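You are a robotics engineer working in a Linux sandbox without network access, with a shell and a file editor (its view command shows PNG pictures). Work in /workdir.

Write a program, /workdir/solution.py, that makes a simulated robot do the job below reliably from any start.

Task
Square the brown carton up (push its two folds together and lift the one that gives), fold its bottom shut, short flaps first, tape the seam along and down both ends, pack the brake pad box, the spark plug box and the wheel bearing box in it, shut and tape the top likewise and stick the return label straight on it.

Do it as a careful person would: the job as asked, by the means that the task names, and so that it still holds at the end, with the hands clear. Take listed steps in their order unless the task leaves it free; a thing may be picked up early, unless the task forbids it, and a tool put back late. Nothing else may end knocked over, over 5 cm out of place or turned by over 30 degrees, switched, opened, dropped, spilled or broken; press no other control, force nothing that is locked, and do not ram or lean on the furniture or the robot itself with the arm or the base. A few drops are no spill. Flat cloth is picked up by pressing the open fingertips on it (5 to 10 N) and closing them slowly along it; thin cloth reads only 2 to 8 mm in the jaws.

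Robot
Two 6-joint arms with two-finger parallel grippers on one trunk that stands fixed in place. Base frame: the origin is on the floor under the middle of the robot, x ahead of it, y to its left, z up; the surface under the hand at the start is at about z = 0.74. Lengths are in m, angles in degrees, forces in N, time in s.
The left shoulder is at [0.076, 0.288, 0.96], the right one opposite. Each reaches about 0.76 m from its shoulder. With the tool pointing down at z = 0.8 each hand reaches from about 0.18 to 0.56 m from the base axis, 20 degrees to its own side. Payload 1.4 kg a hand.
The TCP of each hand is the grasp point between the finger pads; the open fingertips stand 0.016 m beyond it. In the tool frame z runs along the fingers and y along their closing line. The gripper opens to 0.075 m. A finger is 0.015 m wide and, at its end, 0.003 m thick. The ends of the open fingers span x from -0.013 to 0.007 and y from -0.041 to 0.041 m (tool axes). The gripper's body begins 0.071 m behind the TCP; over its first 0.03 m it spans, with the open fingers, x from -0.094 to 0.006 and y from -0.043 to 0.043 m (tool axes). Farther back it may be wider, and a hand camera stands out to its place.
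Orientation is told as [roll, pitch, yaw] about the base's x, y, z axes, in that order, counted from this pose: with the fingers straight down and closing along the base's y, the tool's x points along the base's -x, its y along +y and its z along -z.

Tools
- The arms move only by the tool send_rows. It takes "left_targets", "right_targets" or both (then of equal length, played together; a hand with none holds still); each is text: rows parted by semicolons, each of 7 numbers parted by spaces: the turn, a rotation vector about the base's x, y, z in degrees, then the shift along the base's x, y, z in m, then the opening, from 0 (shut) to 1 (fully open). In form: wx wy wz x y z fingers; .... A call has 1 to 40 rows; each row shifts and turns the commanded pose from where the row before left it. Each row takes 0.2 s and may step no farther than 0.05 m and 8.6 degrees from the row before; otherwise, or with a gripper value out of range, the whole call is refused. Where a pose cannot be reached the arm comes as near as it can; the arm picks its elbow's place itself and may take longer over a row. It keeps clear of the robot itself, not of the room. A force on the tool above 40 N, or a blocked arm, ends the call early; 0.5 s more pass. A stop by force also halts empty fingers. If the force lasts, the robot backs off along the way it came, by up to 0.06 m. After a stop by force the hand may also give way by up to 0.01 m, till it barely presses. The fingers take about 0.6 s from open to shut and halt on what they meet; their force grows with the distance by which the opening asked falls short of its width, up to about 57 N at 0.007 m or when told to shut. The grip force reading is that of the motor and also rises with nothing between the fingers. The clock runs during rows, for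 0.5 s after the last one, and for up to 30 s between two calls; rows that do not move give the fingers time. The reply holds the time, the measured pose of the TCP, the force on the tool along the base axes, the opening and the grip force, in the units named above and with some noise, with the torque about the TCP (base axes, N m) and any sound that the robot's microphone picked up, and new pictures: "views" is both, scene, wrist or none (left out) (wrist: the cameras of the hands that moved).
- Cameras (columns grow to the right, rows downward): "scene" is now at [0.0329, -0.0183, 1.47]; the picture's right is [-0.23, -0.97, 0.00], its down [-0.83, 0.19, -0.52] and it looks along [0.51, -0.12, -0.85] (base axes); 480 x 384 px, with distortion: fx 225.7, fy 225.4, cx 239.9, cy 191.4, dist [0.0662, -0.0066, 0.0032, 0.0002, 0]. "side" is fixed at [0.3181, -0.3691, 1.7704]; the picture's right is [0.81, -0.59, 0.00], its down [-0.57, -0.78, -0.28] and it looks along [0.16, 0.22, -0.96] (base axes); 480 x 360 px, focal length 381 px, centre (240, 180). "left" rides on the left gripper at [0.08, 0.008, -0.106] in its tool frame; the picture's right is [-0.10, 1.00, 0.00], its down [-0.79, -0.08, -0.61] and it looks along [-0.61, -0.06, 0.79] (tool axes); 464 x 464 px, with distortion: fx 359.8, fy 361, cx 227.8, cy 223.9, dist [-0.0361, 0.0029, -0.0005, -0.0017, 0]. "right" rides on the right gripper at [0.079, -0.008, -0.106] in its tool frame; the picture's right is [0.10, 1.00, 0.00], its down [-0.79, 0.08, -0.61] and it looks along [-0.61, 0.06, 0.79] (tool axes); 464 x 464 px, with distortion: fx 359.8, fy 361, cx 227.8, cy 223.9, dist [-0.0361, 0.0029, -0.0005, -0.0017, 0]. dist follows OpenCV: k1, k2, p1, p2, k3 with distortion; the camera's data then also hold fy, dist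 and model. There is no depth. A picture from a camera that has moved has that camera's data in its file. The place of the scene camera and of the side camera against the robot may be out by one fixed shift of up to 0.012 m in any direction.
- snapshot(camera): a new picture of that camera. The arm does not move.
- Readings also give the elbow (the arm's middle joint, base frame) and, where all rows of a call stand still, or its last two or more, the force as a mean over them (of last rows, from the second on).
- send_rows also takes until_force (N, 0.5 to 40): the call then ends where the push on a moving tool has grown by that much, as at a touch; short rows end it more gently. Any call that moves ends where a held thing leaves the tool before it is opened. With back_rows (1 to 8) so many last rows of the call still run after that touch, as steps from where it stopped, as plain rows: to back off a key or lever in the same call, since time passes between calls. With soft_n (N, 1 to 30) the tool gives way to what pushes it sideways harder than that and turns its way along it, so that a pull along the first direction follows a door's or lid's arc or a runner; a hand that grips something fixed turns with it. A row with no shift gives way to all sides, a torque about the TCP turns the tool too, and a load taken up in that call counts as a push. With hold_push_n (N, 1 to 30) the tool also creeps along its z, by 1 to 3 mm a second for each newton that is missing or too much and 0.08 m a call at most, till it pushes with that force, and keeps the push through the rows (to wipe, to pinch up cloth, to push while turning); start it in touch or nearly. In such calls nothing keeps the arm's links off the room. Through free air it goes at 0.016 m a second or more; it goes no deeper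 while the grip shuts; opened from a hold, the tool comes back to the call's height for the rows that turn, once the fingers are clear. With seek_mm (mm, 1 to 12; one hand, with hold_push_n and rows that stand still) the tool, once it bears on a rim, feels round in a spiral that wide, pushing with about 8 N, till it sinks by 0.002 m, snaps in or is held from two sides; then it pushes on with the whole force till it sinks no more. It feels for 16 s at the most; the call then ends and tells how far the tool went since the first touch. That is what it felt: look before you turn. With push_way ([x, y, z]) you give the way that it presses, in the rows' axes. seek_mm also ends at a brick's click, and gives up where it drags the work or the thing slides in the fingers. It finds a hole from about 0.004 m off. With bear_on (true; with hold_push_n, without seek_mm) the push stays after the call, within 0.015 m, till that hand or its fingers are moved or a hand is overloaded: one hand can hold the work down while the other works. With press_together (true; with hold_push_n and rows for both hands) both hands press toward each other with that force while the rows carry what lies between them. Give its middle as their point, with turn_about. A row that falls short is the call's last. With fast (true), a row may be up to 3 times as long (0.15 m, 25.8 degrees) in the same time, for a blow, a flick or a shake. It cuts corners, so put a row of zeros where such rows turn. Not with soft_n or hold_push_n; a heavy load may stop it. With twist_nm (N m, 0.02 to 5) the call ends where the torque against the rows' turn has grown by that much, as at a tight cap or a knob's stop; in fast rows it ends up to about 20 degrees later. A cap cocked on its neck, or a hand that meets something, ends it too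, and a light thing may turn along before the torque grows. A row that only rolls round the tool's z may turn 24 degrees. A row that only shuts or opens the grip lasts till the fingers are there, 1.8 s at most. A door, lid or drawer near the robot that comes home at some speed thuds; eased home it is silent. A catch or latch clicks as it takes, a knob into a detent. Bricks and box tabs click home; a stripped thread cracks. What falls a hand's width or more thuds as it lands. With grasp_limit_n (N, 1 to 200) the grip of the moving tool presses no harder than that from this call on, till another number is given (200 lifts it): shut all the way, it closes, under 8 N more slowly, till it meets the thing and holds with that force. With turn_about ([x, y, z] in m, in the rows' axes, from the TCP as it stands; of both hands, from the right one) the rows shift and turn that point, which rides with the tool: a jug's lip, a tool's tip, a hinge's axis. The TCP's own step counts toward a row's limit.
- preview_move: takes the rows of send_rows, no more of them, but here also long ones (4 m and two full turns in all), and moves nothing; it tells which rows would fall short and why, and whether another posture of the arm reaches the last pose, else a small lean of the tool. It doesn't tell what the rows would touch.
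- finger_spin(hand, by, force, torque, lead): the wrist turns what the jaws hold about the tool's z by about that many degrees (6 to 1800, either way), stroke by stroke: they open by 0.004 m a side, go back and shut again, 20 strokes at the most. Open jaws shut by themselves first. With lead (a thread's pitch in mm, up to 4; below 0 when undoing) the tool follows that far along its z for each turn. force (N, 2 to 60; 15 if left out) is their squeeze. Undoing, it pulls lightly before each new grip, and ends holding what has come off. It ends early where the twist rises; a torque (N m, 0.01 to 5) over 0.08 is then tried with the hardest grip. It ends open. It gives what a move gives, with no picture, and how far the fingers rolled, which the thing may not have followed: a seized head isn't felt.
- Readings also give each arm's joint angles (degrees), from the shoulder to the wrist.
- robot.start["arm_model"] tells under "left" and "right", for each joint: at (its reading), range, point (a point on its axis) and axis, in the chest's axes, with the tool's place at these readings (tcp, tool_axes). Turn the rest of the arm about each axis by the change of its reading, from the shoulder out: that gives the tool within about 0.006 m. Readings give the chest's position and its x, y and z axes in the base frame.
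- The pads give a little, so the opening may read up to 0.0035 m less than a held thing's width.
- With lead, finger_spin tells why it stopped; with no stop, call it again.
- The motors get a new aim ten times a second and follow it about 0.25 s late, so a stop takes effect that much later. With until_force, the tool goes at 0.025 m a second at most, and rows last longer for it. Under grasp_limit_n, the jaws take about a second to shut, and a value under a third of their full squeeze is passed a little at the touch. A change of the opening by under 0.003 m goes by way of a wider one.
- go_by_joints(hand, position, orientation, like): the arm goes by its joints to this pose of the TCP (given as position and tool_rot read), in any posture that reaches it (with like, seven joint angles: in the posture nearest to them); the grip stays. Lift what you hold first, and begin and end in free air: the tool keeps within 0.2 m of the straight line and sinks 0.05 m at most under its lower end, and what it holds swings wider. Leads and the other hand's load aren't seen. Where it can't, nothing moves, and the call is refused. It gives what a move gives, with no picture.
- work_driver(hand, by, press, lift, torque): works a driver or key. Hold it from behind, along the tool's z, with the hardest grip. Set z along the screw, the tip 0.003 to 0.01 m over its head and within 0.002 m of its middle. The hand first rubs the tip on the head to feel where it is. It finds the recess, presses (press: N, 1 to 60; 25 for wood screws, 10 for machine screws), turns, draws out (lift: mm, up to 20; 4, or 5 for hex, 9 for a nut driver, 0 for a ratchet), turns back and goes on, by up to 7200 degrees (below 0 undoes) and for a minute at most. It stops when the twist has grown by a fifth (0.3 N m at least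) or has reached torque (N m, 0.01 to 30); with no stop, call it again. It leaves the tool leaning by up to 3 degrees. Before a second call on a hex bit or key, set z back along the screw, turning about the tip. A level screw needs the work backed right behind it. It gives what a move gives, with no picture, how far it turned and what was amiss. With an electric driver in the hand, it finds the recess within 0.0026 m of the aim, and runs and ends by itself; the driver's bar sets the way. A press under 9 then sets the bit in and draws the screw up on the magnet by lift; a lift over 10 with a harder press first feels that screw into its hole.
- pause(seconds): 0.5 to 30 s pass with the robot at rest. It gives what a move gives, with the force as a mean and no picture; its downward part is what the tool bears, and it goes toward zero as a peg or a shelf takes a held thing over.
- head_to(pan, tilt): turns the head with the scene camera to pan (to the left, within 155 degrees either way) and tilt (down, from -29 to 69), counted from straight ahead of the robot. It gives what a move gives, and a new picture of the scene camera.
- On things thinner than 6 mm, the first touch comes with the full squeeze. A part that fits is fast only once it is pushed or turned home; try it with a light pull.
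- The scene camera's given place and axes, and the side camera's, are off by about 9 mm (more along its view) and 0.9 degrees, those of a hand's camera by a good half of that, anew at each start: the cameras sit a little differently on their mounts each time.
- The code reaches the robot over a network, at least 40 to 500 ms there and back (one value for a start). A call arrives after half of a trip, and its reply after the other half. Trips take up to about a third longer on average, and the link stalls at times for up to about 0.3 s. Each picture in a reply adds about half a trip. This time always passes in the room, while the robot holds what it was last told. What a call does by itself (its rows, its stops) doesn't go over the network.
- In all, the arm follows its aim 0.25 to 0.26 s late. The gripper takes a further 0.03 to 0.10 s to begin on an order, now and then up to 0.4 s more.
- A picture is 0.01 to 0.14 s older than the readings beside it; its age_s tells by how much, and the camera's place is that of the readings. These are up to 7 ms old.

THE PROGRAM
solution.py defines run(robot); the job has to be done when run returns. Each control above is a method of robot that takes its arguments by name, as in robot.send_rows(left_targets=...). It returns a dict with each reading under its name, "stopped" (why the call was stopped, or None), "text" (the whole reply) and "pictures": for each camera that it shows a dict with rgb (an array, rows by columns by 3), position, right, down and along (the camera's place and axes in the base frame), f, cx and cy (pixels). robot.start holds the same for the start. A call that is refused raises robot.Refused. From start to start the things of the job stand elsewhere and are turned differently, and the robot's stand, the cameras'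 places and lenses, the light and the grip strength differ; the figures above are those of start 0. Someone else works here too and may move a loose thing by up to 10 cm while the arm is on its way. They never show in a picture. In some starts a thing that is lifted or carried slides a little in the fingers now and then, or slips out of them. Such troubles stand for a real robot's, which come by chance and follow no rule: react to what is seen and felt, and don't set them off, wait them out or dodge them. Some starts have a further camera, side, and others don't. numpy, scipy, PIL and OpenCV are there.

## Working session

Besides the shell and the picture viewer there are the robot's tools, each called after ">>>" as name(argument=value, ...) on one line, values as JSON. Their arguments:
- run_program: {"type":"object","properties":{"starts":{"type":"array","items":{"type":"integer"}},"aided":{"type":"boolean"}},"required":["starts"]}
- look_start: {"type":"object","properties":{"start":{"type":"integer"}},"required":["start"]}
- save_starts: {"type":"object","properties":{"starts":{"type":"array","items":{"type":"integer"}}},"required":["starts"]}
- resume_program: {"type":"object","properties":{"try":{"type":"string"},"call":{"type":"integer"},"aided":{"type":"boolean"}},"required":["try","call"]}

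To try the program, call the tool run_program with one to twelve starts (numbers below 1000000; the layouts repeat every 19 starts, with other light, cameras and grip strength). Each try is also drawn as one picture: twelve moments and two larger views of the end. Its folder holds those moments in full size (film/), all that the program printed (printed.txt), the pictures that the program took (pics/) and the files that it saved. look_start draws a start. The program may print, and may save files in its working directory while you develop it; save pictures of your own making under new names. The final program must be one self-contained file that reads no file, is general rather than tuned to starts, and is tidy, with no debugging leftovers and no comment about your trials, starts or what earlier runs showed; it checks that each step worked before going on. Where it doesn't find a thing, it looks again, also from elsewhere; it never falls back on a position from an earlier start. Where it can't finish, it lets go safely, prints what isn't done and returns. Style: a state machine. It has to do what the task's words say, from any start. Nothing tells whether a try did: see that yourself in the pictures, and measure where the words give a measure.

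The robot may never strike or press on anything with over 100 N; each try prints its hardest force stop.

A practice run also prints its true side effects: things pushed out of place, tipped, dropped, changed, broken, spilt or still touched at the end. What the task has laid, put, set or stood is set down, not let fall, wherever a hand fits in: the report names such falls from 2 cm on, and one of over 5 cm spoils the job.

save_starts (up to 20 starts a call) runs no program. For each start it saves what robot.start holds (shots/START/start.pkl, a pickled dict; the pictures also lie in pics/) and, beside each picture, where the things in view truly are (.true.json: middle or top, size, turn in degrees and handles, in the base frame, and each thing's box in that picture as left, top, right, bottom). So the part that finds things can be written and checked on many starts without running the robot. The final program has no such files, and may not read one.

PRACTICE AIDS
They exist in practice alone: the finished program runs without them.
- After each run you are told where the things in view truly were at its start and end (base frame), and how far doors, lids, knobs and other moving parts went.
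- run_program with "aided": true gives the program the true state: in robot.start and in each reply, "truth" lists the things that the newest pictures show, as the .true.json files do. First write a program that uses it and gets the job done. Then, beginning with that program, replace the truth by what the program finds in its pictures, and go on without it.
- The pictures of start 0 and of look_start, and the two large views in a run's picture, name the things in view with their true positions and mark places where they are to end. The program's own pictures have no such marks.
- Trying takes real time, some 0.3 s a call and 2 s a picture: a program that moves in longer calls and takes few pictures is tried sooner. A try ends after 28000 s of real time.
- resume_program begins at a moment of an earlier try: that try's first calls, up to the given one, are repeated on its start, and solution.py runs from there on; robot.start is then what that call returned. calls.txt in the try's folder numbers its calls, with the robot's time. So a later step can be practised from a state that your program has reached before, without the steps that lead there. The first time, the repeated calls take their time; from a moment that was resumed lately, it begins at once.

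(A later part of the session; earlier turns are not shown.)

```bash
cd /workdir; cat src/d_eyes.py; sed -n 1,223p src/c_model.py | head -c 8000
```

```text
# ---------------------------------------------------------------- finding things

GAZE, OTHER_GAZES = (-15, 55), ((-45, 52), (15, 58))
FINGER_ENDS = np.array([(0.0052, side * 0.0392, TIP) for side in (1, -1)])
JOINT_DOUBT, JOINT_PLAY = np.radians((0.7, 0.8, 0.8, 1.5, 1.5, 3.0)), np.radians([0.25] * 6)
HAND_CAMERA_DOUBT, HEAD_CAMERA_DOUBT = (0.005, 0.005, 0.01, 0.5, 0.5, 0.5), (0.008, 0.008, 0.012, 0.8, 0.8, 0.8)


class Unseen(Trouble):
    """A thing was not found in the pictures."""


def offset_pose(x):
    return x[:3], turn(x[3:])


def patches(mask, opening=1):
    """The pixels (column, row) of each patch in a mask, the largest patch first."""
    mask = cv2.morphologyEx(mask.astype(np.uint8), cv2.MORPH_OPEN, np.ones((opening,) * 2, np.uint8))
    count, labels, stats, _ = cv2.connectedComponentsWithStats(mask)
    return [np.argwhere(labels == n)[:, ::-1].astype(float) for n in 1 + np.argsort(-stats[1:, 4])[:12]]


def best_match(matches, least, name):
    """The best of some findings, each given with the share of its outline that fits the picture."""
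    thing, share = max(matches, key=lambda match: match[1], default=(None, 0))
    if share < least:
        raise Unseen('the %s is not seen' % name)
    return thing


def moved_blank(blank, x):
    middle = blank_block(blank).centre * (1, 1, 0)
    return Blank(middle + vec(x[0], x[1], 0) + yawed(x[2]) @ (blank.fold - middle), yawed(x[2]) @ blank.axes, blank.angle + sum(x[3:]))


class Eyes:
    """Takes pictures with calibrated cameras and finds the things of the job in them."""

    def __init__(self, body):
        self.body, self.gaze, self.table = body, None, None
        self.mounts = {camera: np.zeros(6) for camera in ('scene', *HANDS)}

    def look(self, camera='scene', screens=(), gaze=GAZE):
        body = self.body
        if camera == 'scene' and gaze != self.gaze:
            body.call('head_to', pan=gaze[0], tilt=gaze[1])
            self.gaze = gaze
        view = View(body.call('snapshot', camera=camera)['pictures'][camera])
        view.camera, view.given = camera, view.pose
        if camera in HANDS:
            view.angles = body.arms[camera].angles(*body.read_pose(camera))[0]
            view.drive = np.tanh((body.arms[camera].angles(*body.aim[camera])[0] - body.arms[camera].errors - view.angles) / 0.005)
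            view.given = compose(invert(body.read_pose(camera)), view.pose)
        self.mount(view, self.mounts[camera], body.arms[camera].errors if camera in HANDS else None)
        for h in HANDS:
            cover = np.vstack([hand_spheres(body.width(h) / 0.075), body.load[h][:0 if h == camera else None]])
            centres, radii = body.arms[h].spheres(body.arms[h].angles(*body.pose(h))[0], cover)
            spheres = np.c_[centres, radii + 0.003]
            view.spheres = np.vstack([view.spheres, spheres[np.linalg.norm(centres - view.pose[0], axis=1) > radii + 0.065]])
        view.screens = [DECK, *screens]
        return view

    def mount(self, view, offset, errors=None):
        """Set a view's pose for this offset of its camera and these errors of its arm's joints."""
        view.pose = compose(view.given, offset_pose(offset))
        if errors is not None:
            view.pose = compose(self.body.arms[view.camera].chain(view.angles + errors)[:2], view.pose)

    def aims(self, h, targets, distance, blocks, opening=1.0):
        """Free tool poses with which the hand's camera has one of the targets that far away, above its fingers."""
        R = np.repeat(leanings(range(0, 76, 15), range(-180, 180, 30), range(-180, 180, 30)), len(targets), 0)
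        sight = R @ unit(vec(-0.45, 0, 0.9))
        p = np.tile(targets, (len(R) // len(targets), 1)) - distance * sight - R @ vec(0.08, 0, -0.106)
        free = self.body.worth(h, p[:, None], R[:, None], [blocks], opening, margin=0.03, touching=False) > 0.7
        return p[free], R[free], sight[free]

    def calibration_poses(self, h, blank, blocks, count=8):
        """Poses that show two or more corners of the flat carton and differ much in each joint."""
        block = blank_block(blank)
        corners = block.centre + (np.array([(i, j, 0) for i in (1, -1) for j in (1, -1)]) * block.half) @ block.axes.T
        p, R, sight = self.aims(h, np.vstack([block.centre, (corners + 2 * block.centre) / 3]), 0.39, blocks)
        seen = np.einsum('nij,nci->ncj', R @ turn(-38 * Y), corners - (p + R @ vec(0.08, 0, -0.106))[:, None])
        down, across = -seen[..., 0] / seen[..., 2], seen[..., 1] / seen[..., 2]
        good = (((np.abs(across) < 0.54) & (down > -0.54) & (down < 0.2)).sum(1) >= 2) & (sight[:, 2] < -0.6)
        q = self.body.arms[h].angles(p, R)[0]
        good &= (q[:, 1] > -0.4) & (np.abs(q[:, 0]) < 1.35)
        p, R, q = p[good], R[good], q[good] * (2, 1.5, 1.5, 1, 1, 0.6)
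        apart, chosen = np.linalg.norm(q - q.mean(0), axis=1), []
        for _ in range(min(count, len(q))):
            chosen.append(np.argmax(apart))
            apart = np.minimum(apart if len(chosen) > 1 else np.inf, np.linalg.norm(q - q[chosen[-1]], axis=1))
        return [(p[k], R[k], 1.0) for k in sorted(chosen, key=lambda k: q[k, 5])]

    def place_view(self, view, plates, spread, reaches):
        """Move a view's camera till the flat carton fits. Returns the offset of the camera, and the share that fits."""
        pose = view.pose

        def build(x):
            view.pose = compose(pose, offset_pose(x))
            return plates

        x, share = fit(view, view.colour('card'), build, spread, reaches, 1.0)
        build(x)
        return x, share

    def calibrate(self, views, scene, blank):
        """Find the errors of the joints and of the cameras' mounts from views of the flat carton.

        Each arm has six numbers for its camera, six for its joints' errors and six for their play.
        """
        plates = blank_plates(blank)
        views = [view for view in views if self.place_view(view, plates, [0.015] * 3 + [3] * 3, (70, 45, 25, 12, 6, 3))[1] > 0.6]
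        edges, ends = [view.edges(view.colour('card'), plates, 3)[0] for view in views], []
        for h in HANDS:
            own = [view for view in views if view.camera == h]
            if len(own) < 5:
                raise Unseen('the %s camera does not see the flat carton' % h)
            self.mount(own[0], self.mounts[h], np.zeros(6))
            ends += [(own[0], k, fingertip(own, pixel)) for k, pixel in enumerate(own[0].project(self.finger_ends(own[0], np.zeros(6))))]
        spread = np.r_[0.02, 0.02, 2, 0.5, 2 * [*HAND_CAMERA_DOUBT, *JOINT_DOUBT, *JOINT_PLAY]]

        def residuals(x):
            parts, errors = dict(zip(HANDS, x[4:].reshape(2, 3, 6))), {}
            for view in views:
                offset, error, play = parts[view.camera]
                errors[view] = error + play * view.drive
                self.mount(view, offset, errors[view])
            plates = blank_plates(moved_blank(blank, x[:4]))
            return np.concatenate([softened(view.misses(plates, found), 8) for view, found in zip(views, edges)] + [x / spread]
                                  + [(view.project(self.finger_ends(view, errors[view])[k]) - pixel) / 1.5 for view, k, pixel in ends if pixel is not None])

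        x = least_squares(residuals, 0 * spread, x_scale=spread, max_nfev=15, ftol=1e-3).x
        for h, (offset, error, _) in zip(HANDS, x[4:].reshape(2, 3, 6)):
            self.mounts[h] = offset
            self.body.calibrate(h, error)
        self.mount(scene, np.zeros(6))
        self.mounts['scene'], share = self.place_view(scene, blank_plates(moved_blank(blank, x[:4])), HEAD_CAMERA_DOUBT, (10, 5, 2))
        print('   calibrated', len(views), round(share, 2), (8 * residuals(x)[:-48].std()).round(1), sum(e[2] is None for e in ends))  # DEV
        if share < 0.6:
            raise Unseen('the cameras do not agree')

    def finger_ends(self, view, errors):
        p, R = self.body.arms[view.camera].chain(view.angles + errors)[:2]
        return p + FINGER_ENDS @ R.T

    # ------------------------------------------------------------ things on the table

    def find_table(self, view):
        """Note the corners of what is seen of the table."""
        pixels = np.vstack([patch for patch in patches(view.colour('table') > 0.5, 3) if len(patch) > 300] or [np.zeros((0, 2))])
        if len(pixels) < 2000:
            raise Unseen('the table is not seen')
        self.table = cv2.convexHull(view.on_level(pixels, TABLE)[:, :2].astype(np.float32))

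    def within_table(self, points):
        """How far inside the table's edge each point lies."""
        return np.array([cv2.pointPolygonTest(self.table, (float(x), float(y)), True) for x, y in np.reshape(points, (-1, 3))[:, :2]])

    def spots(self, view, mask, height, opening=1):
        """The patches of a mask that lie on the table, as points at that height above it."""
        found = [view.on_level(patch, TABLE + height) for patch in patches(mask & ~view.hidden(), opening)]
        return [points for points in found if self.within_table(points.mean(0))[0] > -0.03]

    def match(self, view, image, blocks_at, pose, reach, turns, slack=0.0015):
        """The pose near a given one at which some blocks cover a patch in the image, and how well they do."""
        worth, x = view.search(image, lambda x: blocks_at(nudged(pose, x)), reach, turns)
        pose, scale = nudged(pose, x), view.focal[0] / np.linalg.norm(pose[0] - view.pose[0])
        x, share = fit(view, image, lambda x: blocks_at(nudged(pose, x)), (0.01, 0.01, 8),
                       [max(2, scale * k) for k in (0.012, 0.006, 0.003)], max(0.8, slack * scale))
        return nudged(pose, x), share

    def stand(self, view):
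        white = view.colour('white')
        image = np.minimum(cv2.morphologyEx(white, cv2.MORPH_CLOSE, np.ones((21, 21))), np.maximum(white, 1 - view.colour('table')))
        for points in self.spots(view, white > 0.5, 0.13, 3):
            if len(points) > 400:
                pose, share = self.match(view, image, lambda pose: [sheet_on(standing(STAND, pose))], (points.mean(0), np.eye(3)), 0.12, range(-20, 21, 5), 0.006)
                if share > 0.4:
                    return sheet_on(standing(STAND, pose), 0.12)
        raise Unseen('the leaflet is not seen')

    def feeder(self, view):
        """The feeder is the dark thing on the table; the label on it tells its pose."""
        image, found = cv2.morphologyEx(view.colour('white'), cv2.MORPH_CLOSE, np.ones((3, 3))), []
        for points in self.spots(view, cv2.dilate(view.colour('dark'), np.ones((3, 3))) > 0.5, 0.06, 3):
            if len(points) > 60 and self.within_table(points.mean(0))[0] > 0.03:
                found.append(self.match(view, image, lambda pose: [label_on(standing(FEEDER, pose))], (points.mean(0), np.eye(3)), 0.05, range(-70, 71, 7)))
        return standing(FEEDER, best_match(found, 0.65, 'label feeder'))

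    def gun(self, view):
        """The tape gun, lying on either side."""
        image, found = view.colour('red'), []
        for points in self.spots(view, image > 0.5, 0.04, 2)[:2]:
            for axes in (np.eye(3), turn(180 * X)):
                found.append(self.match(view, image, gun_red_parts, (points.mean(0) * (1, 1, 0) + (TABLE + 0.029) * Z, axes), 0.15, range(0, 360, 6)))
        return best_match(found, 0.7, 'tape gun')

    def box(self, view, name):
        """A box is what is not table and lies nearer to its own colour than to that of the other boxes."""
        far = {other: cv2.distanceTransform(np.uint8(cv2.erode(view.colour(other), np.ones((2, 2))) < 0.5), cv2.DIST_L2, 3) for other in BOXES}
        image = (1 - view.colour('table')) * (far[name] <= np.min(list(far.values()), axis=0))
        found = [self.match(view, image, lambda pose: [standing(BOXES[name], pose)], (points.mean(0), np.eye(3)), 0.035, range(-90, 90, 9), 0.003)
                 for points in self.spots(view, view.colour(name) > 0.5, 0.015)[:3]]
        return standing(BOXES[name], best_match(found, 0.4, name + ' box'))

    def flat_blank(self, view):
        """The flat carton, wherever it lies. The slots between its flaps tell left from right."""
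        image = view.colour('card') * ramp(view.colour('warm'), 0.3, 0.2)
        for points in self.spots(view, image > 0.9, 0, 3)[:1]:
            blank_at = lambda pose: Blank((pose[0] + pose[1][:, 0] * (LENGTH + WIDTH) / 2) * (1, 1, 0) + TABLE * Z, pose[1], 0.0)
            pose, share = self.match(view, image, lambda pose: blank_plates(blank_at(pose)), (points.mean(0), np.eye(3)), 0.08, range(0, 180, 6), 0.006)
            blanks = [blank_at((pose[0], yawed(half_turn) @ pose[1])) for half_turn in (0, 180)]
            slots = np.array([[(-WIDTH + dx, side * y, 0.008) for side in (1, -1) for y in np.linspace(0.065, 0.125, 8)] for dx in (-0.004, 0, 0.004)])
            if share > 0.5:
                return min(blanks, key=lambda blank: view.sample(view.rgb[..., 0], view.project(blank.fold + slots @ blank.axes.T)).min(0).mean())
        raise Unseen('the flat carton is not seen')

    def has_left(self, view, blocks):
        """Whether the table shows where these blocks should be."""
        inside = cv2.erode(view.silhouette(blocks), np.ones((5, 5))) > 0
        return inside.any() and (view.colour('table')[inside] > 0.7).mean() > 0.04

    # ------------------------------------------------------------ close looks

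    def close_by(self, view, image, blocks_at, pose, name):
        """A thing's pose as a hand's camera sees it. Its size in the picture counts half toward its height."""
        found = []
        for reach in (0.035, 0.012):
            near = self.match(view, image, blocks_at, pose, reach, range(-12, 13, 6), 0.002)[0]

            def moved(x):
                return near[0] + x[:3], yawed(x[3]) @ near[1]

            x, share = fit(view, image, lambda x: blocks_at(moved(x)), (0.006, 0.006, 0.005, 3), (10, 6, 3), 1.8)
            found.append((moved(x * (0.5, 0.5, 0.5, 1)), share))
            if share > 0.85:
                break
        print('   close', name, [round(match[1], 2) for match in found], round(x[2], 3))  # DEV
        return best_match(found, 0.6, name)

    def box_close_by(self, view, name, box):
        return Block(*self.close_by(view, 1 - view.colour('table'), lambda pose: [Block(*pose, box.half)], box[:2], name + ' box'), box.half)

    def gun_close_by(self, view, gun):
        return self.close_by(view, view.colour('red'), gun_red_parts, gun, 'tape gun')

    def label_close_by(self, view, feeder):
        image = cv2.morphologyEx(view.colour('white'), cv2.MORPH_CLOSE, np.ones((7, 7)))
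        return Block(*self.close_by(view, image, lambda pose: [Block(*pose, LABEL)], label_on(feeder)[:2], 'label'), LABEL)

    def gun_in_hand(self, view, grasp):
        """The grasp as the hand's camera shows it: the gun may slide along its handle and pivot between the pads."""
        hand = self.body.pose('right')

        def slid(x):
            return grasp[0] + x[:3], turn(vec(0, *x[3:])) @ grasp[1]

        def blocks(x):
            gun = compose(hand, invert(slid(x)))
            return [gun_handle(gun)] + disc(*gun, 0.0545, 0.0245, 24)

        x, share = fit(view, view.colour('gun'), blocks, (0.01, 0.002, 0.005, 1.2, 1.5), (80, 40, 16, 6), 2)
        print('   in hand', x, round(share, 2))  # DEV
        if share < 0.5:
            raise Unseen('the tape gun has moved in the hand')
        return slid(x)

    # ------------------------------------------------------------ the carton

    def taped(self, view, carton, points):
        """The share of these points on the carton that are of a warmer colour than the card beside them, of those in sight."""
        beside = np.vstack([points + side * 0.05 * carton.axes[:, 1] for side in (1, -1)])
        points, beside = (spots[view.sees(spots, [carton.trunk()])] for spots in (points, beside))
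        if min(len(points), len(beside)) < 5:
            raise Unseen('the tape is out of sight')
        tape, card = (view.sample(view.colour('warm'), view.project(spots)) for spots in (points, beside))
        return (tape > np.median(card) + 0.03).mean()

    def has_label(self, view, feeder):
        """Whether the feeder is seen to carry a label."""
        points = feeder.centre + np.array([(x, y, FEEDER[2]) for x in np.linspace(-0.04, 0.02, 7) for y in np.linspace(-0.025, 0.025, 6)]) @ feeder.axes.T
        points = points[view.sees(points)]
        return len(points) > 10 and view.sample(view.colour('white'), view.project(points)).mean() > 0.5

    def label_on_carton(self, view, carton, lane):
        image = cv2.morphologyEx(view.colour('white'), cv2.MORPH_CLOSE, np.ones((3, 3)))
        pose, share = self.match(view, image, lambda pose: [Block(*pose, LABEL)], (carton.at(0, lane, HEIGHT / 2 + CARD), carton.axes), 0.07, range(-40, 41, 5))
        if share < 0.6:
            raise Unseen('the label is not seen on the carton')
        return Block(*pose, LABEL)

    def card(self, view):
        """The colour of card, but not where the other things are."""
        return view.colour('card') * (1 - view.colour('red'))

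    def blank(self, view, guess):
        """The carton before it is square, near a guess or else at any angle of its walls."""
        image, middle, found = self.card(view), blank_block(guess).centre * (1, 1, 0), []
        for angle in (guess.angle, 0, 20, 45, 70, 90, 115, 140):
            blank = guess._replace(fold=guess.fold + middle - blank_block(guess._replace(angle=angle)).centre * (1, 1, 0), angle=angle)
            blank = moved_blank(blank, view.search(image, lambda x: blank_plates(moved_blank(blank, x)), 0.15, range(-30, 31, 6))[1])
            x, share = fit(view, image, lambda x: blank_plates(moved_blank(blank, x)), (0.01, 0.01, 8, 15), (6, 4, 2))
            found.append((share, moved_blank(blank, x)))
            if share > 0.85:
                break
        share, blank = max(found, key=lambda match: match[0])
        if share < 0.6:
            raise Unseen('the carton is not seen')
        return blank._replace(angle=max(blank.angle, 0.0))

    def flap_angles(self, view, image, carton, shear):
        """The flaps' angles that best explain where there is card and how it is shaded."""
        shading, flaps = Shading(view, image, Carton(carton.centre, carton.axes, [-15] * 4, carton.legs).blocks()), list(carton.flaps)
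        body = shading.cast(carton.plates(shear)[4:] + [standing(vec(LENGTH, WIDTH, CARD) / 2, (carton.centre, carton.axes))])

        def flap(i, angle):
            return Carton(carton.centre, carton.axes, [angle] * 4).plates(shear)[i]

        for i in (2, 3, 0, 1):
            if i < 2 and min(flaps[2:]) > 35:
                break
            rest = shading.cast([flap(k, flaps[k]) for k in range(4) if k != i], body)
            angles = np.arange(-12, 105 if i < 2 else 89 if carton.flaps[i] > 35 else 65, 4.0)
            costs = [shading.cost(shading.cast([flap(i, angle)], rest), carton.at(0, 0, HEIGHT / 2)[2]) for angle in angles]
            flaps[i] = float(angles[np.argmin(costs + 0.008 * np.minimum(np.abs(angles - carton.flaps[i]) / 30, 1))])
        return flaps

    def carton(self, view, guess, reach=0.15):
        """The squared carton near a guess."""
        image, found = self.card(view), []
        loose = guess.axes[2, 2] > 0.5 and min(guess.flaps) < 90
        spread = np.r_[0.012, 0.012, 10, 12 if guess.legs and max(guess.flaps) < 60 else 2, [4] * 4 if loose else []]

        def varied(carton, x):
            return Carton(*nudged((carton.centre, carton.axes), x), np.add(carton.flaps, x[4:] if len(x) > 4 else 0), carton.legs)

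        def refined(carton, shear, reaches):
            x, share = fit(view, image, lambda x: varied(carton, x).plates(shear + x[3]), spread, reaches)
            return varied(carton, x), shear + x[3], share

        near = varied(guess, view.search(image, lambda x: varied(guess, x).blocks(), reach, (-20, 0, 20))[1] * (1, 1, 0))
        for degrees in (0, 12, -12, 24, -24, 40, -40):
            found.append(refined(varied(near, view.search(image, lambda x: varied(near, x).blocks(), 0.03, [degrees])[1]), 0, (6, 4, 2)))
            if found[-1][2] > 0.85:
                break
        carton, shear, share = max(found, key=lambda match: match[2])
        if loose:
            carton.flaps = self.flap_angles(view, image, carton, shear)
            carton, shear, share = refined(carton, shear, (3, 2))
        if share < 0.7:
            raise Unseen('the carton is not seen as it should be')
        return carton

    def likeliest_carton(self, view, guesses):
        """The carton as the best of some guesses leads to it. One that stands on its open end has to show its tape."""
        found = []
        for guess in guesses:
            with suppress(Unseen):
                found.append(self.carton(view, guess))
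        if not found:
            raise Unseen('the carton is not seen as it should be')
        shading = Shading(view, self.card(view), [block for carton in found for block in carton.blocks()])
        costs = [shading.cost(shading.cast(carton.plates()), TABLE + HEIGHT + FLAP) + 0.02 * k for k, carton in enumerate(found)]
        for k, carton in enumerate(found):
            if carton.axes[2, 2] < -0.5:
                costs[k] += 0.2 - 0.4 * self.taped(view, carton, carton.seam(-1))
        return found[np.argmin(costs)]


# ---------------------------------------------------------------- the carton

LENGTH, WIDTH, HEIGHT, FLAP, CARD = 0.24, 0.17, 0.101, 0.085, 0.004
TOP = HEIGHT / 2 + 0.003


class Carton:
    """The squared carton. Its axes run along the seam, across it, and toward the end that is worked on."""

    def __init__(self, centre, axes, flaps=(0, 0, 0, 0), legs=True):
        self.centre, self.axes, self.flaps, self.legs = centre, axes, list(flaps), legs

    def at(self, *local):
        return self.centre + self.axes @ vec(*local)

    def seam(self, end=1):
        """Points along both sides of the seam at the end that is worked on, or at the other."""
        return np.array([self.at(x, y, end * (HEIGHT / 2 + CARD)) for x in np.linspace(-0.1, 0.1, 15) for y in (-0.007, 0.007)])

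    def hinge(self, i):
        """Middle of a flap's hinge, the way out from its wall, and half its length; 0 and 1 are the short flaps."""
        sign, long = 1 - 2 * (i % 2), i > 1
        out = sign * self.axes[:, int(long)]
        middle = self.centre + out * (WIDTH if long else LENGTH) / 2 + self.axes[:, 2] * (HEIGHT / 2 - (0 if long else CARD))
        return middle, out, (LENGTH if long else WIDTH - 2 * CARD) / 2

    def flap_axes(self, i, angle):
        """The way from hinge to edge of a flap that is folded by angle, and the normal of its outer face."""
        out, up, a = self.hinge(i)[1], self.axes[:, 2], math.radians(angle)
        return up * math.cos(a) - out * math.sin(a), out * math.cos(a) + up * math.sin(a)

    def flap_block(self, i, angle):
        middle, _, half = self.hinge(i)
        along, normal = self.flap_axes(i, angle)
        return Block(middle + along * FLAP / 2, np.column_stack([along, normal, np.cross(along, normal)]), vec(FLAP / 2, CARD / 2, half))

    def trunk(self):
        legs = FLAP if self.legs else 0
        return Block(self.at(0, 0, -legs / 2), self.axes, vec(LENGTH + CARD, WIDTH + CARD, HEIGHT + CARD + legs) / 2)

    def walls(self):
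        _, _, half = self.trunk()
        depth = self.trunk().centre
        return [Block(depth + s * self.axes[:, k] * (half[k] - CARD / 2), self.axes, np.where(np.arange(3) == k, CARD / 2, half))
                for k in (0, 1) for s in (1, -1)]

    def blocks(self, hollow=False, without=()):
        flaps = [self.flap_block(i, a) for i, a in enumerate(self.flaps) if i not in without]
        return flaps + (self.walls() if hollow else [self.trunk()])

    def plates(self, shear=0.0):
        """The flaps, walls and legs or floor as the cameras see them, with the end walls out of square by shear."""
        up, ends, flaps, rest = self.axes[:, 2], self.axes @ yawed(shear), [], []
        for i, angle in enumerate(np.radians(self.flaps)):
            sign, span, drop = 1 - 2 * (i % 2), LENGTH if i > 1 else WIDTH, HEIGHT / 2 - CARD * (i < 2)
            out = sign * (self.axes[:, 1] if i > 1 else ends[:, 0])
            middle = self.centre + sign * (ends[:, 1] * WIDTH if i > 1 else self.axes[:, 0] * LENGTH) / 2
            wall = np.column_stack([up, out, np.cross(up, out)])
            flap, half = wall @ yawed(-math.degrees(angle)), vec(FLAP, CARD, span - 2 * CARD) / 2
            flaps.append(Block(middle + up * drop + flap @ (half * (1, 1, 0)), flap, half))
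            rest.append(Block(middle + out * CARD / 2, wall, vec(HEIGHT, CARD, span) / 2))
            rest += [Block(middle + out * CARD / 2 - up * (drop + FLAP / 2), wall, half)] * self.legs
        return flaps + rest + [Block(self.at(0, 0, -HEIGHT / 2), self.axes, vec(LENGTH, WIDTH, CARD) / 2)] * (not self.legs)

    def hull(self):
        """One block round all of it."""
        rise = FLAP * math.cos(math.radians(min(min(self.flaps), 90)))
        centre, axes, half = self.trunk()
        return Block(centre + axes[:, 2] * rise / 2, axes, half + Z * rise / 2)

    def moved(self, centre, axes):
        return Carton(centre, axes, self.flaps, self.legs)

    def settled(self, x, y, axes):
        """The carton with these axes, resting on the table at (x, y)."""
        trial = self.moved(vec(x, y, 0), axes)
        centre, _, half = trial.hull()
        return self.moved(vec(x, y, TABLE - centre[2] + np.abs(axes[2]) @ half), axes)

    def propped(self, angle):
        """The carton tilted back by that angle about its lowest edge on the side of its open end, or else of its y."""
        centre, axes, half = self.hull()
        side = 2 if abs(axes[2, 2]) < 0.5 else 1
        edge, tilt = (centre + half[side] * axes[:, side]) * (1, 1, 0) + TABLE * Z, turn(angle * np.cross(Z, axes[:, side]))
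        return self.moved(edge + tilt @ (self.centre - edge), tilt @ self.axes)

    def way_to(self, goal, count, lift):
        """Poses on the way to goal that stay that far above the table."""
        swing, way = turn_of(goal.axes @ self.axes.T), []
        for k in np.linspace(0, 1, count):
            low = self.settled(*(self.centre + k * (goal.centre - self.centre))[:2], turn(k * swing) @ self.axes)
            way.append(low.moved(low.centre + lift * Z, low.axes))
        return [self] + way + [goal]

    def touching(self, i, angle, R, radius, station=0.0):
        """Where the fingertips are when fingers with axes R lie against the outer face of a flap."""
        along, normal = self.flap_axes(i, angle)
        outline = (FINGER_OUTLINE - TIP * Z) @ R.T
        standoff = np.where(radius + outline @ along <= FLAP, CARD / 2 - outline @ normal, -1).max()
        return self.hinge(i)[0] + station * self.axes[:, int(i < 2)] + radius * along + standoff * normal

    def end_on(self, i, tilt):
        """Tool axes that lean in over an end wall, with the jaws across the seam."""
        out = self.hinge(i)[1]
        z = -Z * math.cos(math.radians(tilt)) - out * math.sin(math.radians(tilt))
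        y = np.cross(out, Z)
        return np.column_stack([np.cross(y, z), y, z])


def finger_outline():
    """Points along the edges of the shut fingers, in tool axes."""
    z, knots = np.linspace(TIP, -0.06, 26), [-TIP, 0.002, 0.018, 0.035, 0.06]
    back = np.interp(-z, knots, [-0.010, -0.021, -0.038, -0.056, -0.086])
    thick = np.interp(-z, knots, [0.003, 0.008, 0.013, 0.021, 0.036])
    return np.vstack([np.column_stack([x + 0 * z, s * k * thick, z]) for x, k in ((back, 0.8), (0.006, 1)) for s in (1, -1)])


FINGER_OUTLINE = finger_outline()
Blank = namedtuple('Blank', 'fold axes angle')
Blank.__doc__ = """The carton before it is square: the middle of its left fold on the table, axes with x from the right
fold to the left one, and the angle by which its narrow walls have risen."""


def blank_block(blank):
    lean, rise = WIDTH * math.cos(math.radians(blank.angle)), WIDTH * math.sin(math.radians(blank.angle)) + 0.008
    left, right = max(0, -lean), -LENGTH - max(0, lean)
    return Block(blank.fold + blank.axes @ vec((left + right) / 2, 0, rise / 2), blank.axes, vec(left - right, HEIGHT + 2 * FLAP, rise) / 2)


def blank_plates(blank):
    """The four walls, each with its flaps."""
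    rising = blank.axes @ turn(blank.angle * Y)
    low, rise = blank.fold + CARD / 2 * Z, -WIDTH * rising[:, 0]
    along, over = -LENGTH * blank.axes[:, 0], CARD * rising[:, 2] * math.cos(math.radians(blank.angle))
    wide, narrow = vec(LENGTH, HEIGHT + 2 * FLAP + 0.002, CARD) / 2, vec(WIDTH, HEIGHT + 2 * FLAP - 0.006, CARD) / 2
    return [Block(low + along / 2, blank.axes, wide), Block(low + along + rise / 2, rising, narrow),
            Block(low + over + rise / 2, rising, narrow), Block(low + over + rise + along / 2, blank.axes, wide)]


def nudged(pose, x):
    """A pose shifted by x[0] and x[1] on the table and turned by x[2] degrees."""
    return pose[0] + vec(x[0], x[1], 0), yawed(x[2]) @ pose[1]


# ---------------------------------------------------------------- the other things

BOXES = {'spark': vec(0.09, 0.048, 0.026) / 2, 'brake': vec(0.105, 0.054, 0.034) / 2, 'bearing': vec(0.054, 0.054, 0.024) / 2}
FEEDER, LABEL, STAND = vec(0.118, 0.12
```

```bash
cd /workdir; cat src/c_model.py | tail -c 3500; cat src/d_view.py; cat dev/rp.py
```

```text
= {'spark': vec(0.09, 0.048, 0.026) / 2, 'brake': vec(0.105, 0.054, 0.034) / 2, 'bearing': vec(0.054, 0.054, 0.024) / 2}
FEEDER, LABEL, STAND = vec(0.118, 0.12, 0.075) / 2, vec(0.114, 0.076, 0.0004) / 2, vec(0.193, 0.42, 0.265) / 2


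def standing(half, pose):
    """The block of that size that stands on the table at a pose."""
    return Block(vec(pose[0][0], pose[0][1], TABLE + half[2]), pose[1], half)


def turnings(box):
    """A box with each of the axes whose y the jaws can span."""
    quarter = Block(box.centre, box.axes @ yawed(90), box.half[[1, 0, 2]])
    return [block._replace(axes=block.axes @ yawed(angle)) for block in (box, quarter) if block.half[1] < 0.03 for angle in (0, 180)]


def box_grasp(box, lean, station=0.0):
    """The tool's pose in a box's axes; it leans toward their -x. station is a share of the way from the middle to the end."""
    R = leaning(180, lean)
    return behind(vec(station * box.half[0], 0, 0.008 - box.half[2]), R), R


def label_on(feeder):
    """The label on its feeder; it juts out toward the feeder's -x."""
    return Block(feeder.centre + feeder.axes @ vec(-0.026, 0, FEEDER[2]), feeder.axes, LABEL)


def label_pinch(axes, dip, skew, flip):
    """Tool axes with the jaws above and below a label that runs along the x of these axes and dips by that angle."""
    return axes @ turn(dip * Y) @ yawed(skew) @ np.column_stack([flip * Y, flip * Z, X])


def sheet_on(stand, depth=0.002):
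    """The leaflet that leans on its stand, as a slab that reaches that far back."""
    axes = stand.axes @ turn(25 * Y)
    return Block(stand.centre - 0.03 * stand.axes[:, 0] + depth / 2 * axes[:, 0], axes, vec(depth / 2, STAND[1], 0.146))


ROLLER, ROLLER_RADIUS, GUN_MIDDLE, GUN_WEIGHT = vec(0.103, -0.058, 0), 0.01, vec(-0.0365, -0.0085, 0), 3.6
GUN_SPHERES = np.array([(0.03 * math.cos(a), 0.03 * math.sin(a), 0, 0.033) for a in np.arange(6) * math.pi / 3]
                       + [(0.105, -0.058, w, 0.013) for w in (-0.015, 0.015)] + [(0.07, -0.035, 0, 0.028)]
                       + [(u, -0.027, 0, 0.017) for u in (-0.12, -0.145, -0.172)])


def gun_blocks(gun):
    """A gun's pose is its hub, and axes with x from the handle to the head and z along the hub."""
    return [Block(gun[0] + gun[1] @ vec(0.03, -0.005, 0), gun[1], vec(0.087, 0.062, 0.029)),
            Block(gun[0] + gun[1] @ vec(-0.124, -0.027, 0), gun[1], vec(0.064, 0.011, 0.017))]


def disc(centre, axes, radius, half_height, sides):
    """Blocks that make up a regular prism."""
    half = vec(radius, radius * math.tan(math.pi / sides), half_height)
    return [Block(centre, axes @ yawed(angle), half) for angle in np.arange(0, 180, 360 / sides)]


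def gun_handle(gun):
    return Block(gun[0] + gun[1] @ vec(-0.124, -0.027, 0), gun[1], vec(0.064, 0.0095, 0.015))


def gun_red_parts(gun):
    """The handle and the upper cap of the hub, as the gun lies on either side."""
    return [gun_handle(gun)] + disc(gun[0] + 0.024 * Z, gun[1], 0.0365, 0.001, 12)


def gun_grasp(pitch, backward):
    """The tool's pose in the gun's axes."""
    return vec(-0.09, -0.027, -0.004), tool(0, -pitch, 0) @ yawed(180 * backward)


def gun_rolling(roller, way, lean):
    """The gun upright on its roller, its handle leaning by that many degrees along the way."""
    along = -Z * math.cos(math.radians(lean)) - way * math.sin(math.radians(lean))
    hub = np.cross(Z, way)
    axes = np.column_stack([along, np.cross(hub, along), hub])
    return roller - axes @ ROLLER, axes


# ---------------------------------------------------------------- pictures

def cube_edges(count):
    """Points along the edges of the cube from -1 to 1, and the axis along which each edge runs."""
    steps = np.linspace(-1, 1, 2 * count + 1)[1::2]
    points = [np.roll((t, a, b), k) for k in range(3) for a in (1, -1) for b in (1, -1) for t in steps]
    return np.array(points), np.repeat(np.eye(3, dtype=bool), 4 * count, axis=0)


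CUBE, CUBE_RUN = cube_edges(14)
TEAL = np.float32([100, 141, 137])
Contour = namedtuple('Contour', 'owner local pixel normal rim')
Contour.__doc__ = """Points on the visible edges of blocks; normals point outward, and on the rim the background lies beyond."""


def pierced(origin, rays, blocks):
    """How far each ray runs, in its own lengths, before it meets one of the blocks."""
    first = np.full(len(rays), np.inf)
    for block in blocks:
        way = rays @ block.axes + 1e-12
        middle, half = (block.centre - origin) @ block.axes / way, block.half / np.abs(way)
        near, far = (middle - half).max(-1), (middle + half).min(-1)
        first = np.where((near < far) & (near > 0), np.minimum(first, near), first)
    return first


def on_blocks(blocks, owner, local):
    centres, axes, halves = (np.array(part)[owner] for part in zip(*blocks))
    return centres + np.einsum('nij,nj->ni', axes, local * halves)


class View:
    """A picture, its camera's pose (axes: right, down, along), and what stood in the way when it was taken."""

    def __init__(self, picture):
        rgb = np.asarray(picture['rgb'], np.float32)
        r, g, b = np.moveaxis(rgb / (rgb.sum(-1, keepdims=True) + 30), -1, 0)
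        table = (g - r > 0.06) & (np.abs(g - b) < 0.04)
        self.rgb = rgb * (TEAL / np.median(rgb[table], axis=0) if table.mean() > 0.02 else 1)
        self.focal, self.middle = vec(picture['f'], picture.get('fy', picture['f'])), vec(picture['cx'], picture['cy'])
        self.lens = np.array(picture.get('dist', [0] * 5), float)
        axes = np.array([picture[k] for k in ('right', 'down', 'along')], float).T
        self.pose = np.array(picture['position'], float), Rotation.from_matrix(axes).as_matrix()
        self.spheres, self.screens = np.zeros((0, 4)), []

    def project(self, points):
        v = (points - self.pose[0]) @ self.pose[1]
        x, y = (np.clip(v[..., k] / np.maximum(v[..., 2], 1e-3), -2, 2) for k in (0, 1))
        r, k = x * x + y * y, self.lens
        gain = 1 + r * (k[0] + r * (k[1] + r * k[4]))
        return np.stack([x * gain + 2 * k[2] * x * y + k[3] * (r + 2 * x * x),
                         y * gain + 2 * k[3] * x * y + k[2] * (r + 2 * y * y)], -1) * self.focal + self.middle

    def rays(self, pixels):
        flat = cv2.undistortPoints(((pixels - self.middle) / self.focal).reshape(-1, 1, 2), np.eye(3), self.lens)
        return np.c_[flat[:, 0], np.ones(len(flat))] @ self.pose[1].T

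    def on_level(self, pixels, z):
        rays = self.rays(np.asarray(pixels, float))
        return self.pose[0] + rays * (z - self.pose[0][2]) / rays[:, 2:]

    def sample(self, image, pixels):
        flat = pixels.reshape(-1, pixels.shape[-2], 2).astype(np.float32)
        values = cv2.remap(image, flat[..., 0], flat[..., 1], cv2.INTER_LINEAR, borderMode=cv2.BORDER_REPLICATE)
        return values.reshape(pixels.shape[:-1] + image.shape[2:])

    def sees(self, points, blocks=()):
        """Whether points lie in the picture, and behind neither the arms, the screens nor these blocks."""
        rays, pixels = points - self.pose[0], self.project(points)
        far = np.linalg.norm(rays, axis=1)
        seen = (np.abs(pixels - self.middle) < self.middle - 4).all(1) & (rays @ self.pose[1][:, 2] > 0.5 * far)
        seen &= pierced(self.pose[0], rays, [*blocks, *self.screens]) > 1 - 0.002 / far
        offsets = self.spheres[:, :3] - self.pose[0]
        depth = (rays / far[:, None]) @ offsets.T
        behind_sphere = ((offsets ** 2).sum(1) - depth ** 2 < self.spheres[:, 3] ** 2) & (depth > 0) & (depth < far[:, None] + self.spheres[:, 3])
        return seen & ~behind_sphere.any(1)

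    def contour(self, blocks, screens=()):
        owner, local, run = [], [], []
        for n, block in enumerate(blocks):
            facing = (CUBE * ((self.pose[0] - block.centre) @ block.axes) > block.half) & ~CUBE_RUN
            keep = (facing.sum(1) == 1) & (CUBE_RUN @ block.half > 0.006)
            owner += [n] * keep.sum()
            local.append(CUBE[keep])
            run.append(CUBE_RUN[keep] @ block.axes.T)
        owner, local, run = np.array(owner, int), np.vstack(local), np.vstack(run)
        points = on_blocks(blocks, owner, local)
        pixel = self.project(points)
        normal = unit(self.project(points + 0.001 * run) - pixel + 1e-9)[:, ::-1] * (1, -1)
        normal *= np.sign((normal * (pixel - self.project(on_blocks(blocks, owner, 0.9 * local)))).sum(1))[:, None]
        rim = np.isinf(pierced(self.pose[0], self.rays(pixel + 2.5 * normal), blocks))
        seen = self.sees(points, [*blocks, *screens])
        return Contour(*(part[seen] for part in (owner, local, pixel, normal, rim)))

    def drops(self, image, contour, reach):
        """For each point of a contour: how far along its normal the image falls most steeply, and by how much."""
        offsets = np.arange(-reach - 2.5, reach + 2.6, 0.5)
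        profile = self.sample(image, contour.pixel[:, None] + offsets[:, None] * contour.normal[:, None])
        fall, offsets = profile[:, :-4] - profile[:, 4:], offsets[2:-2]
        best = 3 + np.argmax((fall * (1 - 0.4 * (offsets / (reach + 1)) ** 2))[:, 3:-3], axis=1)
        around = np.take_along_axis(fall, best[:, None] + np.arange(-3, 4), 1)
        weight = np.maximum(around - 0.5 * around[:, 3:4], 0) + 1e-6
        return offsets[best] + 0.5 * (weight @ np.arange(-3, 4)) / weight.sum(1), around[:, 3]

    def edges(self, image, blocks, reach):
        """The rim of the blocks, moved onto the edges that lie within reach of it in the image, and how many points it had."""
        contour = self.contour(blocks)
        contour = Contour(*(part[contour.rim] for part in contour))
        if not len(contour.rim):
            return contour, 0
        offset, fall = self.drops(image, contour, reach)
        found = contour._replace(pixel=contour.pixel + offset[:, None] * contour.normal)
        return Contour(*(part[fall > 0.2] for part in found)), len(fall)

    def misses(self, blocks, edges):
        """By how many pixels the blocks miss these edges."""
        return ((self.project(on_blocks(blocks, edges.owner, edges.local)) - edges.pixel) * edges.normal).sum(1)

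    def silhouette(self, blocks):
        mask = np.zeros(self.rgb.shape[:2], np.uint8)
        for block in blocks:
            pixels = self.project(block.centre + (np.sign(CUBE) * block.half) @ block.axes.T)
            cv2.fillConvexPoly(mask, cv2.convexHull(np.round(pixels * 16).astype(np.int32)), 1, shift=4)
        return mask

    def colour(self, name):
        """From 0 to 1, how much each pixel has the colour of that thing. The table serves as the measure of light."""
        r, g, b = np.moveaxis(self.rgb / (self.rgb.sum(-1, keepdims=True) + 30), -1, 0)
        return {'table': lambda: ramp(g - r, 0.04, 0.07) * ramp(np.abs(g - b - 0.01), 0.06, 0.035),
                'card': lambda: ramp(r - b, -0.06, 0.11),
                'warm': lambda: ramp(r - b, 0, 1),
                'red': lambda: ramp(r - 2 * g + b, 0.02, 0.2),
                'gun': lambda: ramp(r - g, 0.03, 0.14),
                'brake': lambda: ramp(np.minimum(g - b, g - r), 0.04, 0.08),
                'spark': lambda: ramp(np.minimum(g - b - 0.06, 0.35 - 2 * (r - g)), 0.07, 0.15),
                'bearing': lambda: ramp(b - g, 0.02, 0.08),
                'white': lambda: ramp(self.rgb.min(-1), 100, 145) * ramp(np.abs(r - b), 0.09, 0.05),
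                'dark': lambda: ramp(self.rgb.max(-1), 105, 80) * ramp(g - r, 0.07, 0.04)}[name]()

    def search(self, image, place, reach, turns):
        """The best match of the blocks place(x) to a patch in the image, over shifts within reach and these turns: its worth and x."""
        hidden, found = self.hidden(), []
        for degrees in turns:
            blocks = place(vec(0, 0, degrees))
            inside = self.silhouette(blocks)
            left, top, width, height = cv2.boundingRect(inside)
            if width < 3 or height < 3:
                continue
            centre = np.mean([block.centre for block in blocks], axis=0)
            scale = self.focal[0] / np.linalg.norm(centre - self.pose[0])
            rim, far = int(0.012 * scale) + 1, int(reach * scale) + 1
            inside = np.pad(inside[top:top + height, left:left + width], rim).astype(np.float32)
            around = cv2.dilate(inside, np.ones((2 * rim + 1,) * 2)) - inside
            patch = np.pad(np.where(hidden, np.float32(0.5), image), far + rim, constant_values=0.5)
            patch = patch[top:top + height + 2 * (far + rim), left:left + width + 2 * (far + rim)]
            _, worth, _, spot = cv2.minMaxLoc(cv2.matchTemplate(patch, inside / inside.sum() - around / around.sum(), cv2.TM_CCORR))
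            shift = self.on_level([self.project(centre) + spot - far], centre[2])[0] - centre
            found.append((worth, vec(shift[0], shift[1], degrees)))
        return max(found, key=lambda match: match[0], default=(0.0, np.zeros(3)))

    def hidden(self):
        """The pixels in which the arms or the screens stand before the table."""
        grid = np.mgrid[1:self.rgb.shape[1]:3, 1:self.rgb.shape[0]:3].T
        rays = self.rays(grid.reshape(-1, 2).astype(float))
        seen = self.sees(self.pose[0] + rays * (self.pose[0][2] - TABLE) / np.maximum(-rays[:, 2:], 0.1))
        return cv2.resize(np.uint8(seen.reshape(grid.shape[:2])), self.rgb.shape[1::-1], interpolation=cv2.INTER_NEAREST) == 0


class Shading:
    """Rates how well blocks explain where a picture shows card and how that is lit, round some given blocks."""

    def __init__(self, view, image, around):
        pixels = np.argwhere(cv2.dilate(view.silhouette(around), np.ones((3, 3))) & ~view.hidden())
        self.is_card, self.light = image[tuple(pixels.T)], np.log(view.rgb[tuple(pixels.T)].sum(-1) + 30)
        self.origin, self.rays = view.pose[0], view.rays(pixels[:, ::-1].astype(float))

    def cast(self, blocks, behind=None):
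        """For each pixel, the depth and the normal of the nearest face of these blocks and of an earlier cast."""
        depths, normals = behind or (np.full(len(self.rays), np.inf), 0 * self.rays)
        for block in blocks:
            depth = pierced(self.origin, self.rays, [block])
            spot = (self.origin + np.minimum(depth, 9)[:, None] * self.rays - block.centre) @ block.axes / block.half
            face = np.argmax(np.abs(spot), axis=1)
            normal = block.axes.T[face] * np.sign(spot[np.arange(len(face)), face])[:, None]
            depths, normals = np.minimum(depth, depths), np.where((depth < depths)[:, None], normal, normals)
        return depths, normals

    def cost(self, cast, rim):
        """Light depends on a face's normal, and fades below the height of the rim."""
        seen = np.isfinite(cast[0])
        both = seen & (self.is_card > 0.5)
        sunk, normal = np.minimum(self.origin[2] + cast[0][both] * self.rays[both, 2] - rim, 0)[:, None], cast[1][both]
        terms = np.c_[np.ones(both.sum()), normal, normal[:, 2:] * sunk, sunk]
        weights = np.linalg.solve(terms.T @ terms + 1e-3 * np.eye(6), terms.T @ self.light[both])
        return (np.abs(self.is_card - seen).sum() + np.minimum(((terms @ weights - self.light[both]) / 0.4) ** 2, 1).sum()) / max(len(seen), 1)


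def ramp(values, low, high):
    return np.clip((values - low) / (high - low), 0, 1)


def softened(misses, tolerance):
    """Residuals that count less and less beyond the tolerance."""
    return np.sign(misses) * np.sqrt(np.log1p((misses / tolerance) ** 2))


def fit(view, image, build, spread, reaches, slack=0.8):
    """The parameters x that lay the rim of the blocks build(x) on the edges in the image, and the share of it that then fits.

    spread holds how far each parameter is expected to lie from zero. build may also move the view.
    """
    x, spread = np.zeros(len(spread)), np.array(spread, float)
    for reach in reaches:
        edges, total = view.edges(image, build(x), reach)
        if len(edges.rim) < 10:
            return x * 0, 0.0
        x = least_squares(lambda x: np.r_[softened(view.misses(build(x), edges), max(slack, reach / 4)) / 2, x / spread],
                          x, x_scale=spread, max_nfev=8, ftol=1e-3).x
    return x, (np.abs(view.misses(build(x), edges)) < 2 * slack).sum() / total


def fingertip(views, expected):
    """The pixel of a fingertip's end, from pictures that a hand's camera took of different backgrounds."""
    left, top = np.round(expected).astype(int) - 45
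    window = np.percentile([view.rgb[top:top + 100, left:left + 90].max(-1) for view in views], 75, axis=0)
    window = cv2.resize(window, None, fx=4, fy=4, interpolation=cv2.INTER_LINEAR)
    count, labels, stats, _ = cv2.connectedComponentsWithStats((window < 0.62 * np.median(window[:120])).astype(np.uint8))
    fingers = [n for n in range(1, count) if stats[n, 1] > 0 and stats[n, 1] + stats[n, 3] == len(window) and stats[n, 4] > 1000]
    if not fingers:
        return None
    rows, columns = np.nonzero(labels == max(fingers, key=lambda n: stats[n, 3]))
    return vec(columns[rows < rows.min() + 10].mean(), rows.min()) / 4 - 0.4 + (left, top)
# replay helper: job state of a run at call n, with eyes that replay its pictures
exec(open('/workdir/dev/eb.py').read()); exec(open('/workdir/src/e_job.py').read())
_j=open('/workdir/dev/jhook.py').read(); exec(_j[_j.index('def thaw'):_j.index('def run(')])
def job_at(t,n):
    M=[m for m in pickle.load(open(rd(t)+'/marks.pkl','rb')) if m['n']<=n][-1]
    E=eyes(t); J=Job(E.body,E); J.__dict__.update(thaw(M['job'])); E.mounts=thaw(M['mounts']); E.gaze=GAZE
    E.table=None if M['table'] is None else np.float32(M['table']); E.body.load={h:v.reshape(-1,4) for h,v in thaw(M['load']).items()}
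    for h in HANDS: E.body.arms[h].calibrate(np.array(M['errors'][h]))
    E.body.n=n; E.body.reading=log(t)[n]['r']; E.body.aim={h:(np.array(log(t)[n]['state'][h][0]),tool(*log(t)[n]['state'][h][1])) for h in HANDS}; E.body.opening={h:log(t)[n]['state'][h][2] for h in HANDS}
    return J,E
```

```bash
cd /workdir; cat dev/rl.py; cat dev/tl.py; cat dev/eb.py | head -70; grep -n "" runs/102_start47/dev.txt | sed -n 1,200p | grep -n -A14 -B3 "missed" | cut -c1-200 | head -60
```

```text
exec(open('/workdir/dev/rp.py').read())
t,a,b=sys.argv[1],int(sys.argv[2]),int(sys.argv[3])
J,E=job_at(t,a); K=J.carton; B=E.body
for n in range(a,b+1):
    e=log(t).get(n)
    if e is None or e['name']!='send_rows': continue
    B.reading=e['r']; g=compose(B.pose('right'),invert(J.grasp)); tx=e['r']['text']
    print(n,((K.axes.T@(g[0]+g[1]@ROLLER-K.centre)-0.053*Z)*1e3).round().astype(int),'al %.0f'%math.degrees(math.atan2(-g[1][:,0]@K.axes[:,0],-g[1][2,0])),'hub',(K.axes.T@g[1][:,2]).round(2)[[0,2]],'F',(K.axes.T@B.force('right')).round().astype(int),'L',((K.axes.T@(B.tip('left')-K.centre)-0.053*Z)*1e3).round().astype(int),(K.axes.T@B.force('left')).round().astype(int),tx.split('heard:')[1].split('\n')[0] if 'heard' in tx else '')
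# tl.py TRY a b : fingertips in the carton's frame (mm), forces, and leads
import sys
exec(open('/workdir/dev/rp.py').read())
t,a,b=sys.argv[1],int(sys.argv[2]),int(sys.argv[3]); J,E=job_at(t,a); B=E.body; K=J.carton; L=log(t)
I=lambda v:' '.join('%4d'%round(x) for x in v)
for n in range(a,b+1):
    if n not in L: continue
    e=L[n]; B.reading=e['r']; o=[]
    if e['name']!='send_rows': print(n,e['name']); continue
    for h in HANDS:
        c,ax=(K.at(0,0,HEIGHT/2),K.axes) if K else (0*Z,np.eye(3))
        o.append('%s %s F %s'%(h[0],I(1e3*ax.T@(B.tip(h)-c)),I(ax.T@B.force(h))))
    T={x['name']:x for x in e['r'].get('truth') or []}
    print(n,' | '.join(o),(e['r']['stopped'] or '')[:40],' '.join(re.findall(r'heard:(.*)',e['r']['text'])))
import sys,json,glob,time
exec(open('/workdir/dev/base.py').read()); exec(open('/workdir/src/d_view.py').read())
def start(i): return pickle.load(open(f'/workdir/shots/{i}/start.pkl','rb'))
def truth0(i):
    D={}
    for f in glob.glob(f'/workdir/shots/{i}/pics/*.true.json'):
        T=json.load(open(f)); D.update({t['name']:t for t in (T if isinstance(T,list) else T.get('things',T))})
    return D
_L={}
def rd(t): return glob.glob(f'/workdir/runs/{t}*')[0]
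def log(t):
    if t not in _L: _L[t]={e['n']:e for e in pickle.load(open(rd(t)+'/log.pkl','rb'))}
    return _L[t]
def picture(t,n,c): return dict(log(t)[n]['pics'][c],rgb=cv2.imread(rd(t)+'/c%03d_%s.png'%(n,c))[:,:,::-1].copy())
def tru(t,n): return {x['name']:x for x in log(t)[n]['r'].get('truth') or []}
def save(ims,cols=9,name='a'):
    h=max(m.shape[0] for m in ims); w=max(m.shape[1] for m in ims); cols=min(cols,len(ims)); W=np.zeros((h*((len(ims)+cols-1)//cols),w*cols,3),np.uint8)
    for i,m in enumerate(ims): W[i//cols*h:i//cols*h+m.shape[0],i%cols*w:i%cols*w+m.shape[1]]=np.clip(m if m.ndim==3 else m[...,None],0,255)
    cv2.imwrite(f'/workdir/v/{name}.png',W[:,:,::-1])
def draw(v,blocks,k=1,crop=None,image=None):
    im=cv2.resize(np.clip(v.rgb if image is None else np.dstack([image*255]*3),0,255).astype(np.uint8),None,fx=k,fy=k,interpolation=cv2.INTER_CUBIC)
    for bl in blocks:
        c=v.contour(bl)
        for u,r in zip(c.pixel,c.rim): cv2.circle(im,tuple(np.round(((u+.5)*k-.5)*16).astype(int)),16,(255,0,0) if r else (0,0,255),-1,shift=4)
    if crop is not None:
        u=np.clip((v.project(crop[0])*k).astype(int)-crop[1]//2,0,np.array(im.shape[1::-1])-crop[1]); im=im[u[1]:u[1]+crop[1],u[0]:u[0]+crop[1]]
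    return im
exec(open('/workdir/src/d_eyes.py').read())
class Replay(Body):
    def __init__(s,t):
        L=log(t); s.t=t; r=dict(L[min(L)]['r']); r.setdefault('arm_model',ARM); r.setdefault('chest position',[0,0,.96])
        Body.__init__(s,type('R',(),dict(start=r))); s.n=None
    def call(s,name,**k):
        if name!='snapshot': return
        e=log(s.t)[s.n]; s.reading=e['r']; s.opening={h:e['state'][h][2] for h in HANDS}; s.aim={h:(np.array(e['state'][h][0]),tool(*e['state'][h][1])) for h in HANDS}
        return dict(pictures={k['camera']:picture(s.t,s.n,k['camera'])})
def eyes(t): return Eyes(Replay(t))
def look(E,n,cam='scene',screens=()): E.body.n=n; return E.look(cam,screens)
def shots(t,cam): return [n for n,e in log(t).items() if cam in e['pics']]
66-66:   K 448 [ 412 -191] 131 [91 91 70 53] | true [ 483 -124] -49 btf 52 bw 90 rtf 87
67-67:   rest [ 0.45 -0.62  0.77] 34.99999999999999 0.69
68-68:   close tape gun 0.59 0.006
69:69:Trouble in take_gun: the hand missed the handle of the tape gun ['take_gun:1935', 'move_gun:1911', 'pick_gun:1885'].
70-70:## 457 recover
71-71:## 461 take_gun
72-72:   rest [ 0.45 -0.62  0.77] 34.99999999999999 0.69
73-73:   close tape gun 0.68 0.004
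74:74:Trouble in take_gun: the hand missed the handle of the tape gun ['take_gun:1935', 'move_gun:1911', 'pick_gun:1885'].
75-75:## 470 recover
76-76:## 475 take_gun
77-77:   rest [ 0.45 -0.62  0.77] 34.99999999999999 0.69
78-78:   close tape gun 0.54 0.006
79-79:   in hand [-0. -0.  0. -0.  0.] 0.0
80-80:   close tape gun 0.9 -0.007
81-81:## 501 tape
82-82:   in hand [ 0.0047 -0.0017  0.009   1.207   0.4141] 0.93
83-83:>513 rip >518 rip    in hand [-0.0004 -0.0021  0.0019  1.4297 -0.8609] 0.93
84-84:>524 rip >525 rip >526 rip >527 rip >528 rip ## 529 tape_end
85-85:   pin 1.0 1.0 [ 0.08 -0.06  0.05] [  75.   50. -135.]
86-86:   in hand [-0.0003  0.0013  0.0008  0.8199  1.0422] 0.91
87-87:>535 rip >536 rip >537 rip >538 rip >539 rip >540 rip    in hand [ 0.0012  0.0006  0.0014 -0.8338 -0.616 ] 0.83
88-88:>551 rip >552 rip >554 rip >555 rip >559 snap, rip, snap    in hand [-0.0005  0.0007 -0.0023 -0.5082  1.097 ] 0.55
```

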